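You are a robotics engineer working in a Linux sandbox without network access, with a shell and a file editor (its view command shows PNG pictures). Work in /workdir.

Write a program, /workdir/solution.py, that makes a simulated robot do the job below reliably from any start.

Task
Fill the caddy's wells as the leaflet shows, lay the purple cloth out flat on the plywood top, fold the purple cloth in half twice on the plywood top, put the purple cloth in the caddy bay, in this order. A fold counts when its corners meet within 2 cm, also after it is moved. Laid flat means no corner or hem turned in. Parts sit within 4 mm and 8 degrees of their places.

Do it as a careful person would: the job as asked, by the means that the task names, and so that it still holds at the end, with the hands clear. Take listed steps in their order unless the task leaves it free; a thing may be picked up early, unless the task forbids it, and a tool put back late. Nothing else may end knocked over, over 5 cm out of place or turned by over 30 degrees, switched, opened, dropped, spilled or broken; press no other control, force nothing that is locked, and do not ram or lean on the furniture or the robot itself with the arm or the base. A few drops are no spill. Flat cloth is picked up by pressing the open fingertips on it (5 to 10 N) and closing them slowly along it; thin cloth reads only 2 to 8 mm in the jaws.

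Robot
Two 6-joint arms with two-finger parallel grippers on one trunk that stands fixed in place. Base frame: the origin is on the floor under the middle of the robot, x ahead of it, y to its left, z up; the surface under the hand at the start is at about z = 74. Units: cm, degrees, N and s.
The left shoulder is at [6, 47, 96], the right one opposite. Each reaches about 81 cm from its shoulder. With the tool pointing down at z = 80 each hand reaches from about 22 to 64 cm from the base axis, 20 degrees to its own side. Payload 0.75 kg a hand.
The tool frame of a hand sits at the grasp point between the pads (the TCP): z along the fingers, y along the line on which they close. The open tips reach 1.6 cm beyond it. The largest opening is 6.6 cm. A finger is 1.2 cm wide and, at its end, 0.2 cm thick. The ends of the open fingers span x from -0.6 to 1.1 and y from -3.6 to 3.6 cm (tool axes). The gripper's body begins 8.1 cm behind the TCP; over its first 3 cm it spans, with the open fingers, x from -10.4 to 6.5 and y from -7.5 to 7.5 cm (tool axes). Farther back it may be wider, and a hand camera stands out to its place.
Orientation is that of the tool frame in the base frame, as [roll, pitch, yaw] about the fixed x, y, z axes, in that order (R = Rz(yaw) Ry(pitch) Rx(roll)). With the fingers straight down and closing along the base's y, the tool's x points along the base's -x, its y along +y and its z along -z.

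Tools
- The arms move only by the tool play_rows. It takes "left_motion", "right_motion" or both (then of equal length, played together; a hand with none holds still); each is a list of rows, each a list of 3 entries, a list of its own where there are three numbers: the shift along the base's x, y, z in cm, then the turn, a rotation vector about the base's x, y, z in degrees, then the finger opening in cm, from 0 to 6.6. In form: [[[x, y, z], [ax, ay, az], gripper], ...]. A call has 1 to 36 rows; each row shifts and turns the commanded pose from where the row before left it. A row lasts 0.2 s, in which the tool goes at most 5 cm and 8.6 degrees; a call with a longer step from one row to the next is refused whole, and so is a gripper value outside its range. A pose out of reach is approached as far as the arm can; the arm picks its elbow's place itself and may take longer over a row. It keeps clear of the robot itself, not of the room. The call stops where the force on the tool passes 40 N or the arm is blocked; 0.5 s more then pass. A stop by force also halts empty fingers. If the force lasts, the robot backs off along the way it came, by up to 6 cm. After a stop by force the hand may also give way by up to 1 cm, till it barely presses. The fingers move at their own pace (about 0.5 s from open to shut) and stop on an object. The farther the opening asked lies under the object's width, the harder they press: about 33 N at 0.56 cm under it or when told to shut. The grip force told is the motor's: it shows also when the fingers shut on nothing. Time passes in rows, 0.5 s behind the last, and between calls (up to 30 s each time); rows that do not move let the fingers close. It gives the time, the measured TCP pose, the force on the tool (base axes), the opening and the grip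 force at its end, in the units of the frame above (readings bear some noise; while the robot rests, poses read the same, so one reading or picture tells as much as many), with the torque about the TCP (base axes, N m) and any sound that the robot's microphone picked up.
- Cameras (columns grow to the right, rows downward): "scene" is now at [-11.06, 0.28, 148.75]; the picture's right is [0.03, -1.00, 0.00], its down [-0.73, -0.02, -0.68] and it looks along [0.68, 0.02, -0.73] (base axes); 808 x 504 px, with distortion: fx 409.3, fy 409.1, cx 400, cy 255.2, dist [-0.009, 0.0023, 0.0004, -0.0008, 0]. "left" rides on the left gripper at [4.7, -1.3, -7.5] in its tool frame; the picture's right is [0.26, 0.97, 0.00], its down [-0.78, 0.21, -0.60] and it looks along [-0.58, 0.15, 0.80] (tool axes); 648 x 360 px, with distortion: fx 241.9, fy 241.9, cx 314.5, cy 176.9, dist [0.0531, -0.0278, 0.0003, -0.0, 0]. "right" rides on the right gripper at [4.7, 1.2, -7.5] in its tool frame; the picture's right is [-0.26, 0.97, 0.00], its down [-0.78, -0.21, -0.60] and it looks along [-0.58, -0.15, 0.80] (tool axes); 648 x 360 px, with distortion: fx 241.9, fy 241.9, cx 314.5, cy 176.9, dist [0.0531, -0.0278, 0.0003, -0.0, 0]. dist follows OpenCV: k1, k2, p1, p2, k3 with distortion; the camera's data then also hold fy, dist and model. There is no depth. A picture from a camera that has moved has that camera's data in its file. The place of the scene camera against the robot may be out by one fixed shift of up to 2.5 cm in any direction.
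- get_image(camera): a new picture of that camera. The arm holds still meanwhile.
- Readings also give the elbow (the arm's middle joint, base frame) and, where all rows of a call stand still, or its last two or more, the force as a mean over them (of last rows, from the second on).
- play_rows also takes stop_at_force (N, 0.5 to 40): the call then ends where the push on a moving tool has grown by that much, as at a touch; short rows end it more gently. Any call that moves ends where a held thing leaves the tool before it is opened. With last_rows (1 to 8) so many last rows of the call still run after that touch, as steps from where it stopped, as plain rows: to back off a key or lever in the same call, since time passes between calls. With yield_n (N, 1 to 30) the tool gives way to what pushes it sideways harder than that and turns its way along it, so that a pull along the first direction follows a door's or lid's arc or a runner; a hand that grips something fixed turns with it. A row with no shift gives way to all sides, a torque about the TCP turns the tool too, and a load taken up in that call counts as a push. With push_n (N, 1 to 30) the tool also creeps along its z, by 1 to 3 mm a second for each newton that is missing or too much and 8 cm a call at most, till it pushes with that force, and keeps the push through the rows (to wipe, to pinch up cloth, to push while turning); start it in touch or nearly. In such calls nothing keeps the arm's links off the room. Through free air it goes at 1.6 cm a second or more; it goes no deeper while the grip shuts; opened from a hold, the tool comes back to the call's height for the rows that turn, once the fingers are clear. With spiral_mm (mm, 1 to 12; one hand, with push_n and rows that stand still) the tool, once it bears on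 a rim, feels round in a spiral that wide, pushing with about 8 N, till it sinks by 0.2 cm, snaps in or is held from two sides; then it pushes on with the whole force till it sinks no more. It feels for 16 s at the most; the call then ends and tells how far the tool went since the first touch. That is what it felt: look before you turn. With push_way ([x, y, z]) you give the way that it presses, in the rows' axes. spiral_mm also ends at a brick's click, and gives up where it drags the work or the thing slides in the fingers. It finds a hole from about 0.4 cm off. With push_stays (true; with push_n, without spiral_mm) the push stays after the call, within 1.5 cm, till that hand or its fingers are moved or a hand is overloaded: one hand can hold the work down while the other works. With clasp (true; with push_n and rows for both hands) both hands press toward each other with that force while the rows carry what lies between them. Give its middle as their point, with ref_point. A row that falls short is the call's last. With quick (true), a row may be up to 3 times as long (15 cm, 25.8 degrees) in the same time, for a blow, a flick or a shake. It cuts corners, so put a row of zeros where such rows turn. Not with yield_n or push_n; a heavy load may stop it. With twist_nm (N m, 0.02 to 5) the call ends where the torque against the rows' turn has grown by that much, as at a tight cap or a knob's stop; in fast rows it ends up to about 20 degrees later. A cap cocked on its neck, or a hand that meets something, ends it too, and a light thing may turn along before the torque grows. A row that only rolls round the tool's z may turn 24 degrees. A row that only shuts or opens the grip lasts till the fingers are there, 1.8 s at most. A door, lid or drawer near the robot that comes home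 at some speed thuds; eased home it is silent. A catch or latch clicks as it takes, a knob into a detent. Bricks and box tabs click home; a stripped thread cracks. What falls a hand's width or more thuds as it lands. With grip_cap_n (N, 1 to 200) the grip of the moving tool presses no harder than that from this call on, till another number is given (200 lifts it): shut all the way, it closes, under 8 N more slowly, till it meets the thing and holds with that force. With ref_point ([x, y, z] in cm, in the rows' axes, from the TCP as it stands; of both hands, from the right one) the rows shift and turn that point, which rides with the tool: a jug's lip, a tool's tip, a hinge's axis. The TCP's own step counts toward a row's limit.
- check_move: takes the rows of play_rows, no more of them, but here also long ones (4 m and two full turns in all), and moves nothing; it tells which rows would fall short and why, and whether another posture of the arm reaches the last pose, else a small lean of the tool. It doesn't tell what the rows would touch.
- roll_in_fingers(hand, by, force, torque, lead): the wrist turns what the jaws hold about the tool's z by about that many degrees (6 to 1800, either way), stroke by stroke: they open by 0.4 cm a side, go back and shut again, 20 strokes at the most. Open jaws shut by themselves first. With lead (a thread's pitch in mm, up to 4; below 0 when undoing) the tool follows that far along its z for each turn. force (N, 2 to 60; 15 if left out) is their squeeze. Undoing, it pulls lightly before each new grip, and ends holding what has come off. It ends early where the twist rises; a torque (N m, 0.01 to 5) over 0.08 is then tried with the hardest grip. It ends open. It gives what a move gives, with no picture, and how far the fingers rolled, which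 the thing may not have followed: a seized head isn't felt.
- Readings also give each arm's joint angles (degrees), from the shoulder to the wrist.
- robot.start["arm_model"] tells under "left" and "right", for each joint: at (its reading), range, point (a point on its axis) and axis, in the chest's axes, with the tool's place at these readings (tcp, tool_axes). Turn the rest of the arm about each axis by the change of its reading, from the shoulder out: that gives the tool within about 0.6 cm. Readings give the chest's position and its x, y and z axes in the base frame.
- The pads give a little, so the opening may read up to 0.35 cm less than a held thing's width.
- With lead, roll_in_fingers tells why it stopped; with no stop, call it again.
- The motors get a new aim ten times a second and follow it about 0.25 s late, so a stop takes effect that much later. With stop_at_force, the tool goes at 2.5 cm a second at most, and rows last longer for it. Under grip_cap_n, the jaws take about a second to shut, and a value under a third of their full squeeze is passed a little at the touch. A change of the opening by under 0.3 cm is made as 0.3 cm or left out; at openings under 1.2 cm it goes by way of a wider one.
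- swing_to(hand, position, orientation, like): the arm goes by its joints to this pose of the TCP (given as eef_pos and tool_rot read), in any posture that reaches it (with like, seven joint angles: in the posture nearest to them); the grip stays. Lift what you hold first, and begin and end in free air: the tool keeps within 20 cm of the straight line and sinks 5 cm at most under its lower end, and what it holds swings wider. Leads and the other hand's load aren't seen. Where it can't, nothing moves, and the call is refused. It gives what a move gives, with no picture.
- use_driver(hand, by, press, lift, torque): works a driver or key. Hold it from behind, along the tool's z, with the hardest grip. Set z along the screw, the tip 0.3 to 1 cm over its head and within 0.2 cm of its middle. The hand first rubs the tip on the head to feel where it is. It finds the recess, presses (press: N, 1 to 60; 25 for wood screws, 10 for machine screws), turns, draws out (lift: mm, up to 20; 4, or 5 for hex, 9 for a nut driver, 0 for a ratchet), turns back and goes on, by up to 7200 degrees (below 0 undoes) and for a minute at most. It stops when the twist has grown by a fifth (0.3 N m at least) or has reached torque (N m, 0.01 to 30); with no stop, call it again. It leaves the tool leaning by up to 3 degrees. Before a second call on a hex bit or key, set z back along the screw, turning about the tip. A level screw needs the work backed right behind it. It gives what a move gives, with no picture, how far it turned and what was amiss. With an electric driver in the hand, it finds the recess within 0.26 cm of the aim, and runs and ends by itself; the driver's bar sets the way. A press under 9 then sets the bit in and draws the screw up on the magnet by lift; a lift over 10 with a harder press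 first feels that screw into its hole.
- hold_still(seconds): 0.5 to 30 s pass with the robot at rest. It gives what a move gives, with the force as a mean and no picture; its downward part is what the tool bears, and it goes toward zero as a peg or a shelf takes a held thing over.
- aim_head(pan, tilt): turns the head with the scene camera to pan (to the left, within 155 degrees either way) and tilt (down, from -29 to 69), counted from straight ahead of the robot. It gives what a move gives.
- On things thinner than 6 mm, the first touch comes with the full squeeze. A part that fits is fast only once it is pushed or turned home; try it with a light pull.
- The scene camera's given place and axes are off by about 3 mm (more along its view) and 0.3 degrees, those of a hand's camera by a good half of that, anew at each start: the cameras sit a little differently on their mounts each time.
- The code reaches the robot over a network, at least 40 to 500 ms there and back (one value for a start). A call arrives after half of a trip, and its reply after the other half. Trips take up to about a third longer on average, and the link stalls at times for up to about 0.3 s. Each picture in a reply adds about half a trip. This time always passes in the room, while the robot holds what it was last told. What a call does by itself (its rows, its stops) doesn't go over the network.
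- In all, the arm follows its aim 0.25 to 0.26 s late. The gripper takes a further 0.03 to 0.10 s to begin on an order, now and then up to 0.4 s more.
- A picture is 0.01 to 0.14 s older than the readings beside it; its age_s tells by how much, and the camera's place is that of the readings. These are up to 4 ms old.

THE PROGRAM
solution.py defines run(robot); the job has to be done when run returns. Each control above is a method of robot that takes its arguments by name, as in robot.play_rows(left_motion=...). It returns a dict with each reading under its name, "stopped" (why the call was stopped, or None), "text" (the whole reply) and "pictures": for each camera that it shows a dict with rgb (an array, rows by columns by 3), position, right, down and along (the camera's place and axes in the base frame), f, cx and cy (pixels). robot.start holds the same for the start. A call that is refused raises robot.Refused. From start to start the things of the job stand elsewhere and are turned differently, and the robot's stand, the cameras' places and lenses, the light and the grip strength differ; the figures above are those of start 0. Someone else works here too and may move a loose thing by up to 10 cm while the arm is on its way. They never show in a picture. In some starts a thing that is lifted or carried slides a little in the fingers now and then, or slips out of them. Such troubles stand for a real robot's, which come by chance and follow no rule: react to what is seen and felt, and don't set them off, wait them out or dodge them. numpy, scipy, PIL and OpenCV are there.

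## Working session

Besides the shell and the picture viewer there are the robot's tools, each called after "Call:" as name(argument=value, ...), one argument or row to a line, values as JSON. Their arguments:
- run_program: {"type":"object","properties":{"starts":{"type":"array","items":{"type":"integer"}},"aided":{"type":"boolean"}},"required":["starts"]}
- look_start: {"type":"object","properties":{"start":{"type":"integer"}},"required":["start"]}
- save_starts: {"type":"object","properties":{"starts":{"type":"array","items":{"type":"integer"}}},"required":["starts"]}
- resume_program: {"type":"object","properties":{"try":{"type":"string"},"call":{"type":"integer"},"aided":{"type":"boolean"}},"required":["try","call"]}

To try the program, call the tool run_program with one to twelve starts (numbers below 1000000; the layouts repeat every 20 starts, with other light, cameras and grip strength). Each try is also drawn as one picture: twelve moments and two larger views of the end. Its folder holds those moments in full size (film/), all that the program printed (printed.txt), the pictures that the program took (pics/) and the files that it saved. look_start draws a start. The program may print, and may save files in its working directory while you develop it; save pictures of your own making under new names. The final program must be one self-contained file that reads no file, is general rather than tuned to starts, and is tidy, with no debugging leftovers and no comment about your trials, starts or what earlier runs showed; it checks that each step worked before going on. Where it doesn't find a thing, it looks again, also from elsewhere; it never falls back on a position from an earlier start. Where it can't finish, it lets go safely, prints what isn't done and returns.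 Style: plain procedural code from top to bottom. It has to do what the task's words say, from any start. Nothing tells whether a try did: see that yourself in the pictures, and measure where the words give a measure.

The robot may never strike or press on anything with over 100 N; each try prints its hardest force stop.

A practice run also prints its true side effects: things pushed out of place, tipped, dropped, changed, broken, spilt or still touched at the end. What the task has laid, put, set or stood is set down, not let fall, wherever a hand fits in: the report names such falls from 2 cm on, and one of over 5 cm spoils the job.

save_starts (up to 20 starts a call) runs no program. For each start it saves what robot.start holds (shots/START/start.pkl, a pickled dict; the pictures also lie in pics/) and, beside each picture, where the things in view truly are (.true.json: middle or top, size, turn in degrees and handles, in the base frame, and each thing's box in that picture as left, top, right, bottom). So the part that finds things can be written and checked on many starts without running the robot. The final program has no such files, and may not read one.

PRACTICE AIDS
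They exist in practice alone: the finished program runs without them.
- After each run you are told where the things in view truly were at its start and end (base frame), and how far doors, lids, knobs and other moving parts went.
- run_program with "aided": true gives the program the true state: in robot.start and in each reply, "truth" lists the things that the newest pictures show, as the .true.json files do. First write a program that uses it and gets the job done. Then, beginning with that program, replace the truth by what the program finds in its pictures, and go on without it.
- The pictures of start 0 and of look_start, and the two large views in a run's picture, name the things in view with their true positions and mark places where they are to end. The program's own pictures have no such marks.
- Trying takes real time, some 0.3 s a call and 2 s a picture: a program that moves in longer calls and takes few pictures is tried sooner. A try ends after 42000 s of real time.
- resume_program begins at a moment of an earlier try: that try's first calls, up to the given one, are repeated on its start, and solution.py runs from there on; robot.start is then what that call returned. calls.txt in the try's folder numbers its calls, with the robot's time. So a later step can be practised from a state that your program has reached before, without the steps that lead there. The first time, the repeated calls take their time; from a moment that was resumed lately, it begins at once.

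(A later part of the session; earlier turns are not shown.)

```bash
cd /workdir && sed -n 230,349p src/fill.py; cat src/base.py | head -120
```

```text
        move(job, "right", way + [run_up(job, "right", entry, raised(entry, -2))], step=3.0)
        move(job, "right", [entry], step=1.1, rest=2)
        if not still_held(job, plan):
            break
        cam = hand_look(job, "right")
        resync(job, ["right"])
        load = (load[0], *blended(load[1:], measure_load(job, cam, load, misses > 0)[1:], 0.15))
        goal = blended(goal, well_in_view(job, cam, load, plan) or goal, 0.25)
        pos, rot = load_pose(job, load)
        miss, skew = pos - goal[0] - aside - WELL_DEPTH * UP, vec_rot(rot @ goal[1].T)
        note("entry", miss, skew, "true", well_error(job, load[0]))
        way = []
        if np.linalg.norm(miss[:2]) > 0.35 or miss[2] < 0.45 or np.linalg.norm(skew[:3 if part_symmetry(load[0]) else 2]) > 2:
            continue
        above = sink(job, [tool_at(WELL_DEPTH + 0.35), tool_at(WELL_DEPTH - 0.75)])
        note("in by 0.8?", above, job["right"]["force"], "true", well_error(job, load[0]))
        if 0.2 < above < 0.5:
            above = sink(job, [tool_at(WELL_DEPTH - 1.3)]) - 0.3
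            note("in by 1.3?", above, job["right"]["force"], "true", well_error(job, load[0]))
        if above < 0.45 and still_held(job, plan):
            above = sink(job, [tool_at(0.1)])
            note("down?", above, job["right"]["force"], "true", well_error(job, load[0]))
            if above < 1.2:
                return True, load
        way, misses = [tool_at(WELL_DEPTH + 1.6)], misses + 1
        if misses == len(NUDGES):
            break
        aside = 0.05 * inward + NUDGES[misses] @ np.array([np.cross(UP, across), across])
    withdraw(job, "right", [tool_at(CARRY_HEIGHT - BAY_FLOOR)])
    return False, load


def set_down(job, load, goal):
    """Set the load down on the top or in the bay."""
    tool = carrying_pose(load, goal)
    move(job, "right", [raised(tool, CARRY_HEIGHT + job["table"] - goal[0][2]), raised(tool, 2.0)], step=3.0, rest=2)
    resync(job, ["right"])
    sink(job, [raised(carrying_pose(measure_load(job, hand_look(job, "right"), load), goal), -0.25)])


def release_part(job, plan):
    """Open the fingers a little and draw back along them."""
    set_grip(job, "right", min(plan["width"] + 2 * PLACE_SLACK, FULL_OPEN))
    tool = aimed_pose(job, "right")
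    hover = hover_distance(job, tool, tool[0][2] - 1.6)
    withdraw(job, "right", [backed(tool, 0.3 * hover), backed(tool, hover)])


def is_seated(job, cam, name):
    """Whether the picture shows the part upright and down in its well."""
    fitted = sight_caddy(job, cam) or cam
    pos, rot = well_pose(job, name)
    cam = behind_others(job, dict(cam, pos=fitted["pos"], axes=fitted["axes"]), name, pos)
    count, share = fit_part(cam, name, pos, rot, [0.15, 0.15, 0.25, 1, 1, 1], (5, 3, 2), 1.5, above=pos[2] + WELL_DEPTH + 0.4)[2:]
    note("seated?", name, count, share, "true", well_error(job, name))
    return count >= 15 and share > 0.62


def check_well(job, name):
    """Look at a part's well from close by, and count the part as seated if it is."""
    pos, rot = well_pose(job, name)
    job["loose"].pop(name, None)
    job["seated"].add(name)
    tools = [tool_rot(heading(pos - SHOULDER["right"]) + swing, tilt) for tilt in (25, 35, 45) for swing in (0, -25, 25)]
    views = [viewing_pose(job, "right", pos + 5 * UP, distance, tool) for distance in (21, 24) for tool in tools]
    cross_to(job, "right", max(views, key=lambda view: min(0, joint_margin(joints_at(job, "right", *view)))
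                               + min(0, view[0][2] - job["table"] - CARRY_HEIGHT - 2)), FULL_OPEN, rest=1)
    if not is_seated(job, hand_look(job, "right"), name):
        job["seated"].discard(name)
    return name in job["seated"]


def transfer_part(job, name):
    """One go at a part: into its well, or to the bay for a better grasp. False if things were not as expected."""
    plan = approach_part(job, name)
    origin = job["loose"].get(name)
    load = plan and take_part(job, name, plan)
    if not load:
        return False
    goal = None
    for _ in range(2 if plan["spot"] is None else 0):
        pos, rot = well_pose(job, name)
        carry_to(job, load, (pos, rot @ rot_z(plan["turn"])))
        if not still_held(job, plan):
            break
        cam = hand_look(job, "right")
        load = measure_load(job, cam, load)
        goal = well_in_view(job, cam, load, plan)
        if goal is None and track_caddy(job, scene_look(job)) and np.linalg.norm(well_pose(job, name)[0] - pos) < 0.5:
            goal = (pos, rot @ rot_z(plan["turn"]))
        if goal:
            break
    inserted, load = insert_part(job, load, plan, goal) if goal else (False, load)
    if inserted:
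        job["seated"].add(name)
        release_part(job, plan)
        return is_seated(job, hand_look(job, "right"), name) or check_well(job, name)
    goal = origin if plan["spot"] is None else (plan["spot"], rot_z(plan["turn"]))
    if still_held(job, plan):
        carry_to(job, load, goal)
    if not still_held(job, plan):
        set_grip(job, "right", FULL_OPEN)
        return False
    set_down(job, measure_load(job, hand_look(job, "right"), load, plan["spot"] is None), goal)
    release_part(job, plan)
    job["loose"][name] = goal
    return True


def fill_wells(job):
    """Put the parts into their wells in the leaflet's order."""
    survey(job)
    for name in [name for step in LEAFLET_STEPS for name in step]:
        for _ in range(5):
            if name in job["seated"]:
                break
            if job["time"] > DEV_LIMIT: return False  # DEV
            if name not in job["loose"] or not transfer_part(job, name):
                survey(job)
    return len(job["seated"]) == len(PARTS)
import functools
import math

import cv2
import numpy as np
from scipy import ndimage
from scipy.optimize import least_squares
from scipy.spatial.transform import Rotation

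# ---------------------------------------------------------------- geometry

TOOL_DOWN = np.diag([-1.0, 1.0, -1.0])
MIRROR = np.diag([1.0, -1.0, 1.0])
UP = np.array([0.0, 0.0, 1.0])


def rot_x(deg):
    c, s = math.cos(math.radians(deg)), math.sin(math.radians(deg))
    return np.array([[1, 0, 0], [0, c, -s], [0, s, c]])


def rot_y(deg):
    c, s = math.cos(math.radians(deg)), math.sin(math.radians(deg))
    return np.array([[c, 0, s], [0, 1, 0], [-s, 0, c]])


def rot_z(deg):
    c, s = math.cos(math.radians(deg)), math.sin(math.radians(deg))
    return np.array([[c, -s, 0], [s, c, 0], [0, 0, 1]])


def rot_vec(deg):
    """Rotation matrix of a rotation vector given in degrees."""
    return cv2.Rodrigues(np.radians(np.asarray(deg, float)))[0]


def vec_rot(matrix):
    """Rotation vector, in degrees, of a rotation matrix."""
    return Rotation.from_matrix(matrix).as_rotvec(degrees=True)


def tool_rot(azimuth, tilt=0.0):
    """Tool orientation: fingers down, leaning by tilt toward azimuth, closing across it."""
    return rot_z(azimuth) @ rot_y(-tilt) @ TOOL_DOWN


def wrap(deg, period=360.0):
    return (deg + period / 2) % period - period / 2


def heading(vector):
    return math.degrees(math.atan2(vector[1], vector[0]))


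def direction(deg):
    return np.array([math.cos(math.radians(deg)), math.sin(math.radians(deg))])


def unit(vector):
    vector = np.asarray(vector, float)
    return vector / max(np.linalg.norm(vector), 1e-9)


def at_height(xy, z):
    return np.array([xy[0], xy[1], z], float)


def turned(points, deg):
    return np.asarray(points, float) @ rot_z(deg)[:2, :2].T


def box_corners(middle, yaw, size):
    return middle + turned(np.array([[1, 1], [-1, 1], [-1, -1], [1, -1]]) * np.asarray(size) / 2, yaw)


def lattice(*ranges):
    """All combinations of the given coordinates, one point to a row."""
    return np.stack(np.meshgrid(*ranges, indexing="ij"), -1).reshape(-1, len(ranges)).astype(float)


def box_distance(points, low, high):
    """Signed distance from points to the box between two corners."""
    gaps = np.maximum(np.subtract(low, points), np.subtract(points, high))
    return np.linalg.norm(np.maximum(gaps, 0), axis=-1) + np.minimum(gaps.max(-1), 0)


# -------------------------------------------------------------- kinematics

SHOULDER = {"left": np.array([6.0, 47.0, 96.0]), "right": np.array([6.0, -47.0, 96.0])}
UPPER_ARM, FOREARM, HAND_LENGTH, ELBOW_OFFSET = 30.594, 30.0, 20.0, 11.31
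JOINT_LOW = np.array([-100.0, -70.0, 33.0, -115.0, 14.0, -168.0])
JOINT_HIGH = np.array([100.0, 66.0, 165.0, 115.0, 120.0, 168.0])
TOOL_IN_WRIST = np.array([[0.0, 0.0, 1.0], [0.0, 1.0, 0.0], [-1.0, 0.0, 0.0]])


def arm_points(hand, q):
    """Elbow, wrist, TCP and tool orientation for the six joint angles."""
    waist = rot_z(q[0])
    elbow = waist @ rot_y(q[1] + ELBOW_OFFSET)[:, 2] * UPPER_ARM
    forearm = waist @ rot_y(q[1] + q[2] - 90)
    wrist = elbow + forearm[:, 0] * FOREARM
    rot = forearm @ rot_x(q[3]) @ rot_y(q[4]) @ rot_x(q[5]) @ TOOL_IN_WRIST
    points = np.array([elbow, wrist, wrist + rot[:, 2] * HAND_LENGTH])
    if hand == "left":
        points, rot = points @ MIRROR, MIRROR @ rot @ MIRROR
    return points + SHOULDER[hand], rot


def forward(hand, q):
    points, rot = arm_points(hand, q)
    return points[2], rot


def inverse(hand, pos, rot):
    """Joint angles of the elbow-up, wrist-bent-down posture; out of reach, the arm comes out straight."""
    wrist = pos - rot[:, 2] * HAND_LENGTH - SHOULDER[hand]
    if hand == "left":
        wrist, rot = MIRROR @ wrist, MIRROR @ rot @ MIRROR
    reach = math.sqrt(wrist @ wrist)
    waist = heading(wrist)
```

```bash
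cd /workdir && cat src/room.py | sed -n 1,152p; sed -n 1,60p src/fill.py; grep -h "BAY\|GAPS bay\|FOLD1\|FOLD2" runs/030_start*/log.txt | cut -c1-260
```

```text
# ------------------------------------------- the top and what stands on it

LEAFLET_HEIGHT, LEAFLET_LEAN = 26.0, 23.0
PLATFORM = ((-40.0, -80.0, 0.0), (20.0, 80.0, 83.0))


def beside_caddy(job):
    """Points of the top that lie to both sides of the caddy."""
    local = lattice(np.arange(-8, 17), np.r_[-28:-12, 13:29], [0])
    return job["caddy"]["pos"] + local @ rot_z(job["caddy"]["yaw"]).T


def largest_patch(mask):
    count, labels, stats, _ = cv2.connectedComponentsWithStats(mask.astype(np.uint8))
    return labels == 1 + np.argmax(stats[1:, cv2.CC_STAT_AREA]) if count > 1 else labels > 0


def caddy_mask(job, cam):
    mask = np.zeros(cam["rgb"].shape[:2], np.uint8)
    corners = lattice([-1, 1], [-1, 1], [0, 1]) * [*CADDY_HALF, CADDY_HEIGHT]
    blot(mask, cam, job["caddy"]["pos"] + corners @ rot_z(job["caddy"]["yaw"]).T, 2)
    return mask > 0


def find_top(job, cam):
    """The corners of the visible top, anticlockwise, and the two ends of the leaflet's foot."""
    cell, first = 0.5, np.array([10.0, -90.0])
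    classes = colour_classes(cam)
    classes[caddy_mask(job, cam)] = UNSEEN
    pixels = top_view(cam, classes, (first[0], 120), (first[1], 100), job["table"], cell)[2]
    classes = cv2.remap(classes, pixels, None, cv2.INTER_NEAREST, borderValue=UNSEEN)
    wood = cv2.morphologyEx((classes == WOOD).astype(np.uint8), cv2.MORPH_OPEN, np.ones((9, 9)))
    count, labels, stats, _ = cv2.connectedComponentsWithStats(wood)
    areas = stats[:, cv2.CC_STAT_AREA] * (np.arange(count) > 0)
    if areas.max() * cell ** 2 < 1000:
        return False
    hull = cv2.approxPolyDP(cv2.convexHull(np.argwhere((areas > 0.15 * areas.max())[labels]).astype(np.int32)), 2.0, True)[:, 0]
    job["top"] = first + cell * hull
    covered = cv2.fillConvexPoly(np.zeros_like(wood), hull[:, ::-1], 1) & (1 - wood) & ~np.isin(classes, (UNSEEN, PURPLE))
    sheet = largest_patch(cv2.morphologyEx(covered, cv2.MORPH_OPEN, np.ones((5, 23))))
    columns = np.flatnonzero(sheet.any(0))
    rows = np.argmax(sheet[:, columns], 0)
    clear = (classes[rows - 2, columns] == WOOD) & np.isin(classes[rows + 2, columns], (GREY, PALE))
    job["leaflet"] = None
    if sheet.sum() * cell ** 2 > 200 and clear.sum() > 12:
        far = int(np.percentile(np.argwhere(sheet)[:, 0], 85))
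        sides = [at_height(first + cell * np.array([far, column]), job["table"]) for column in np.flatnonzero(sheet[far])[[0, -1]]]
        job["leaflet"] = leaflet_foot(cam, first + cell * np.c_[rows, columns][clear], sides)
    return True


def leaflet_foot(cam, points, sides):
    """The ends of the leaflet's foot, from points on it and from where its two sides cover the top."""
    agreeing = [np.abs(turned(points - point, -yaw)[:, 0]) < 0.6 for point in points[::2] for yaw in range(-40, 41, 2)]
    points = points[max(agreeing, key=np.sum)]
    middle = at_height(points.mean(0), sides[0][2])
    along = unit([np.polyfit(points[:, 1], points[:, 0], 1)[0], 1, 0])
    normal = np.cross(along, UP) - UP * math.tan(math.radians(LEAFLET_LEAN))
    hits = [cam["pos"] + (side - cam["pos"]) * (normal @ (middle - cam["pos"])) / (normal @ (side - cam["pos"])) for side in sides]
    return np.array([middle + along * (along @ (hit - middle)) for hit in hits])[:, :2]


def inside_top(job, points):
    """How far inside the top's edges the points lie."""
    sides = np.roll(job["top"], -1, 0) - job["top"]
    inward = turned(sides / np.linalg.norm(sides, axis=1, keepdims=True), 90)
    return np.min(points[..., :2] @ inward.T - np.sum(inward * job["top"], 1), axis=-1)


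def near_edge(job):
    """The x of the top's near edge. The picture adds its front face to it, or hides it; but it lies before the caddy."""
    return min(job["top"][:, 0].min() + 2.5, job["caddy"]["pos"][0] - CADDY_HALF[0] - 3.5)


def left_edge(job, x):
    """The y of the top's left edge at x, as the head sees it."""
    ys = np.arange(job["caddy"]["pos"][1], job["top"][:, 1].max() + 1, 0.05)
    return ys[inside_top(job, np.c_[np.full(len(ys), x), ys]) > -0.3].max()


def leaflet_distance(job, points):
    """Distance to the leaflet, which leans back from its foot."""
    if job["leaflet"] is None:
        return np.full(points.shape[:-1], np.inf)
    right, left = job["leaflet"]
    local = (points - at_height(right, job["table"])) @ rot_z(heading(left - right) - 90)
    local[..., 0] -= np.clip(local[..., 2], 0, LEAFLET_HEIGHT) * math.tan(math.radians(LEAFLET_LEAN))
    return box_distance(local, (0, -0.5, -5), (22, np.linalg.norm(left - right) + 0.5, LEAFLET_HEIGHT))


def caddy_local(job, points):
    return (points - job["caddy"]["pos"]) @ rot_z(job["caddy"]["yaw"])


def bay_distance(local):
    return box_distance(local, (WALL - CADDY_HALF[0], WALL - CADDY_HALF[1], BAY_FLOOR), (BAY_END, CADDY_HALF[1] - WALL, 50))


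def caddy_distance(job, points):
    local = caddy_local(job, points)
    return np.maximum(box_distance(local, (-CADDY_HALF[0], -CADDY_HALF[1], -5), (*CADDY_HALF, CADDY_HEIGHT)),
                      -bay_distance(local))


def well_pose(job, name):
    return caddy_point(job["caddy"], *WELLS[name][0], BAY_FLOOR), rot_z(job["caddy"]["yaw"])


def part_poses(job, without=None):
    """Where each part that is known stands or lies."""
    poses = job["loose"] | {name: well_pose(job, name) for name in job["seated"]}
    return {name: pose for name, pose in poses.items() if name != without}


def part_distance(name, pos, rot, points):
    local = (points - pos) @ rot
    return np.min([piece_distance(piece, local) for piece in PARTS[name]], 0)


def clearance(job, points, without=None):
    """The distance from each point to the nearest thing, the top and the caddy left out."""
    points = np.asarray(points, np.float32)
    least = np.minimum(leaflet_distance(job, points) - 0.7, box_distance(points, *PLATFORM) - 0.5)
    for name, (pos, rot) in part_poses(job, without).items():
        middle = pos + rot[:, 2] * PARTS[name][-1][2] / 2
        near = np.sum((points - middle.astype(np.float32)) ** 2, -1) < 10.0 ** 2
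        least[near] = np.minimum(least[near], part_distance(name, pos, rot, points[near]))
    return np.minimum(least, 4.0)


def ground_clearance(job, points):
    return np.minimum(points[..., 2] - job["table"], caddy_distance(job, points))


# A finger at several depths along the tool's z: the span of its x, and its thickness.
FINGER_SECTIONS = [(1.6, 0.1, 1.1, 0.25), (0.6, -0.3, 1.3, 0.55), (-0.5, -0.6, 1.5, 0.9), (-1.7, -0.6, 1.8, 1.3),
                   (-3.0, -0.6, 2.1, 1.75), (-4.5, -0.6, 2.7, 2.3), (-6.3, -1.2, 2.9, 2.7)]
BODY_POINTS = np.vstack([
    lattice([-3, 0, 3], np.linspace(-7.5, 7.5, 9), [-8.1]), lattice([-3, 3], [-7.5, -4, 4, 7.5], [-11]),
    lattice([-3.5, 3.5], [-3.5, 0, 3.5], [-15, -20]),
    *[lattice([x], [-2.6, 0, 2.6], [z]) for x, z in ((3.7, -7.6), (5.6, -6.4), (6.6, -8.3), (6.0, -10.5))],
    *[lattice([x], [-2.8, 0, 2.8], [z]) for x, z in ((-5.5, -9), (-8, -8.5), (-10.4, -9.3), (-13, -11), (-16, -12.5), (-16, -15))]])


@functools.lru_cache(maxsize=64)
def hand_points(opening):
    """Points on the hand's surface, in the tool's axes."""
    finger = np.vstack([lattice(np.linspace(low, high, 3), [opening / 2, opening / 2 + thickness], [z])
                        for z, low, high, thickness in FINGER_SECTIONS])
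    return np.vstack([finger, finger * [1, -1, 1], BODY_POINTS])


# -------------------------------------------------------- filling the wells

LEAFLET_STEPS = (("tin", "blue", "green"), ("red", "teal"), ("white", "orange"))
SURVEY_VIEWS = (((30.0, -22.0, 106.0), -20), ((30.0, -55.0, 106.0), 25))
PART_GRIP, WELL_DEPTH = 32, CADDY_HEIGHT - BAY_FLOOR
NUDGES = np.array([(0, 0), (0, 0), (0.22, 0), (-0.22, 0), (0, 0.2), (0, -0.2)])


def survey(job):
    """Look over the top with the right hand and the head, and find the caddy and all parts that are not seated."""
    cams = []
    for pos, azimuth in SURVEY_VIEWS:
        cross_to(job, "right", (np.array(pos), tool_rot(azimuth, 4)), FULL_OPEN, rest=1)
        cams.append(hand_look(job, "right"))
    cams.append(scene_look(job))
    track_caddy(job, cams[-1])
    search_parts(job, cams, [name for name in PARTS if name not in job["seated"]])
    for name, pose in list(job["loose"].items()):
        if np.linalg.norm((pose[0] - well_pose(job, name)[0])[:2]) < 2.5 and not check_well(job, name):
            job["loose"][name] = pose
    note("survey", {name: part_error(job, name, *pose) for name, pose in job["loose"].items()})  # DEV


def with_parts_hidden(job, cam, caddy, load=None):
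    """The camera with what the parts cover marked as hidden, if the caddy stands there."""
    hidden = cam["hidden"].copy() if "hidden" in cam else np.zeros(cam["rgb"].shape[:2], np.uint8)
    held = {load[0]: load_pose(job, load)} if load else {}
    for name, pose in (part_poses(dict(job, caddy=caddy)) | held).items():
        blot_part(hidden, cam, name, *pose, 4 if "hand" in cam else 1)
    return dict(cam, hidden=hidden)


def track_caddy(job, cam):
    """Follow the caddy in a scene picture, wherever it has been pushed to. Gives whether it was seen."""
    def fit_from(caddy):
        return fit_caddy(with_parts_hidden(job, cam, caddy), caddy, [1e-3] * 6 + [1, 1, 3], (3, 2, 2))

    _, caddy, _, count, share = fit_from(job["caddy"])
    if share < 0.7 or count < 80:
        starts = (job["caddy"], nudged_caddy(cam, job["caddy"], 2.4, 1.3), search_caddy(cam, job["table"]))
        _, caddy, _, count, share = max(map(fit_from, starts), key=lambda fit: fit[3] * fit[4])
    note("track caddy", caddy["pos"] - job["caddy"]["pos"], caddy["yaw"], count, share)
    seen = count >= 80 and share > 0.55
    if seen and (np.linalg.norm(caddy["pos"] - job["caddy"]["pos"]) > 0.5 or abs(caddy["yaw"] - job["caddy"]["yaw"]) > 1.5):
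        job["caddy"] = caddy
    return seen


def sight_caddy(job, cam, load=None):
    """Follow the caddy in a hand's picture. Gives the camera as it stands against the caddy, or None if that isn't seen."""
    def fit_from(caddy):
        return fit_caddy(with_parts_hidden(job, cam, caddy, load), caddy, [0.15] * 2 + [0.25] + [0.35] * 3 + [0.4, 0.4, 1.0])

    starts = (job["caddy"], nudged_caddy(with_parts_hidden(job, cam, job["caddy"], load), job["caddy"], 1.4, 2.2))
    fits = [fit_from(start) for start in starts]
    fitted, caddy, _, count, share = fits[int(fits[1][3] * fits[1][4] > 1.15 * fits[0][3] * fits[0][4])]
    note("sight", [(f[3], round(f[4], 2)) for f in fits], "caddy moved", caddy["pos"] - job["caddy"]["pos"], caddy["yaw"], "cam", fitted["pos"] - cam["pos"])
    if count < 35 or share < 0.55:
[75 177 859] FOLD1 True (array([36.38305278, 20.43741934]), -1.1951370239257812, array([15.16799049, 30.39584087]))
[108 239 1150] FOLD2 (array([36.13797155, 45.70171418]), np.float64(-2.27022148472901), array([15.3014027 , 15.46360389]))
[159 337 1815] BAY True (array([35.08074991, -9.6780931 ]), np.float64(-1.8034567719514352), array([15.45498063, 16.16074338])) [35.03, -9.09]
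[159 337 1815] GAPS bay [1.3, 1.1, 1.2, 1.6, 0.8, 1.4] [[28.2, -1.9, 75.3], [29.5, -1.9, 75.2], [28.1, -2.1, 74.5], [28.6, -1.1, 74.5]] top 77.3
[210 493 2353] FOLD1 True (array([38.84083185, 20.89477173]), -2.0814285278320312, array([14.79969075, 29.62677864]))
[236 537 2521] FOLD2 (array([40.92883955, 44.42230577]), np.float64(-0.03507456521337782), array([15.15453296, 14.92687282]))
[280 616 3244] BAY True (array([43.9506373 , -9.99033817]), np.float64(-1.5873016995837996), array([15.86397497, 16.03976776])) [44.4, -9.35]
[280 616 3244] GAPS bay [2.3, 7.0, 8.0, 2.6, 3.0, 5.8] [[36.4, -2.8, 75.2], [38.5, -3.5, 74.7], [38.8, -1.0, 75.2], [43.7, -6.0, 74.5]] top 77.5
[142 336 1536] FOLD1 True (array([34.95461542, 18.06768181]), 0.9597529172897339, array([14.21527762, 30.16890605]))
[168 383 1783] FOLD2 (array([35.82230756, 43.55363717]), np.float64(-1.7942995081927964), array([14.04503195, 15.4668863 ]))
[219 481 2350] BAY True (array([ 39.03217165, -11.61859486]), np.float64(-4.330205292076916), array([14.55270098, 16.15100466])) [39.56, -11.14]
[219 481 2350] GAPS bay [1.4, 0.9, 0.7, 0.6, 1.6, 0.9] [[32.5, -4.2, 75.2], [33.4, -3.4, 74.5], [33.2, -2.9, 74.7], [32.7, -3.6, 75.0]] top 78.9
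[107 241 1150] FOLD1 True (array([36.48677097, 14.64210287]), 0.022439448162913322, array([15.96981404, 30.24807982]))
[133 286 1352] FOLD2 (array([36.61142536, 39.90216586]), np.float64(-2.7160876664632743), array([15.56520851, 15.3075522 ]))
[177 366 1886] BAY True (array([ 38.89151323, -15.25463939]), np.float64(-7.400339206845876), array([16.5459669 , 17.17416958])) [38.9, -13.98]
[177 366 1886] GAPS bay [2.1, 3.2, 2.9, 2.1, 0.7, 2.1] [[31.6, -7.2, 75.1], [32.9, -5.7, 74.5], [31.3, -7.1, 74.5], [34.5, -7.0, 74.8]] top 76.9
[97 230 1189] FOLD1 True (array([36.79813452, 16.89771561]), 1.1489150524139404, array([15.20046829, 30.64372676]))
[130 290 1477] FOLD2 (array([37.09257231, 40.90077115]), np.float64(-0.6051176363855335), array([15.81946566, 15.57156812]))
[174 371 2012] BAY True (array([ 28.90860543, -14.03214953]), np.float64(-1.2195601440203208), array([15.589154  , 16.15218868])) [29.34, -13.45]
[174 371 2012] GAPS bay [1.5, 1.4, 1.0, 0.9, 1.5, 1.7] [[22.1, -6.2, 76.0], [21.9, -5.7, 74.6], [22.2, -6.5, 74.5], [23.0, -6.5, 75.7]] top 76.1
[157 412 1931] FOLD1 True (array([35.55798848, 24.04876271]), -0.0419464111328125, array([15.06127789, 30.41704583]))
[184 466 2175] FOLD2 (array([35.74418045, 48.87025757]), np.float64(-1.6696439825836042), array([15.61611297, 15.30383661]))
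[229 559 2739] BAY True (array([34.00648583, -4.87925408]), np.float64(1.1932626703987121), array([15.69576981, 16.23799496])) [34.25, -4.96]
[229 559 2739] GAPS bay [1.9, 8.1, 7.5, 2.8, 1.4, 8.5] [[28.0, 2.2, 75.3], [26.5, 1.3, 74.5], [28.2, 3.5, 74.9], [34.4, -1.7, 74.5]] top 77.4
[101 244 1193] FOLD1 True (array([37.56827258, 19.45232735]), -0.6680908203125, array([14.26234456, 29.95246973]))
[127 293 1438] FOLD2 (array([39.76911432, 43.89337366]), np.float64(-4.4266611809532534), array([14.08266308, 15.10079062]))
[171 379 2051] BAY True (array([ 43.73305717, -11.19574725]), np.float64(-6.709360226902807), array([14.4487769, 16.6944279])) [44.38, -10.34]
[171 379 2051] GAPS bay [2.0, 1.1, 1.0, 0.3, 2.0, 1.0] [[37.8, -3.6, 75.4], [38.2, -1.9, 74.5], [38.3, -1.8, 74.8], [37.9, -2.8, 74.8]] top 78.4
[159 396 1828] FOLD1 True (array([36.25184188, 25.13568813]), -1.855010986328125, array([14.90281171, 31.68612227]))
[191 461 2117] FOLD2 (array([36.26802781, 47.92165212]), np.float64(-5.602175856946014), array([14.47416537, 18.31633857]))
[235 565 2836] BAY False None [39.46, -5.6]
[235 565 2836] GAPS bay [18.4, 4.6, 2.4, 17.8, 4.9, 16.6] [[30.2, 72.4, 70.1], [29.0, 54.8, 75.3], [32.3, 69.9, 66.5], [29.0, 70.4, 69.6]] top 76.9
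[92 224 1141] FOLD1 True (array([36.01417679, 12.78936263]), 2.5417582988739014, array([15.20106038, 29.90562054]))
[119 271 1394] FOLD2 (array([35.59275311, 34.91987429]), np.float64(-3.477121411564888), array([15.34285751, 15.34085227]))
[170 363 2003] BAY True (array([ 38.70777414, -17.61685092]), np.float64(-5.741446915351328), array([15.70815137, 14.43663004])) [39.06, -19.21]
[170 363 2003] GAPS bay [0.5, 1.3, 0.5, 1.0, 1.4, 0.4] [[32.2, -9.3, 77.5], [32.3, -9.4, 77.0], [31.7, -9.4, 76.2], [32.4, -9.7, 77.2]] top 77.5
[98 264 1260] FOLD1 True (array([35.92161727, 25.05572837]), 0.4904341399669647, array([15.3128264 , 31.09251939]))
[124 316 1512] FOLD2 (array([36.02250109, 47.96192933]), np.float64(-2.5578888592655646), array([15.32277886, 15.34721806]))
[169 412 2119] BAY True (array([38.4930236 , -5.44676155]), np.float64(-1.4155092235690798), array([16.36239766, 16.73973775])) [38.71, -5.2]
[169 412 2119] GAPS bay [3.2, 3.6, 4.4, 1.3, 2.0, 3.1] [[33.3, 3.2, 74.5], [31.1, 0.9, 74.7], [31.7, 2.0, 74.9], [33.4, -1.2, 74.5]] top 77.6
```

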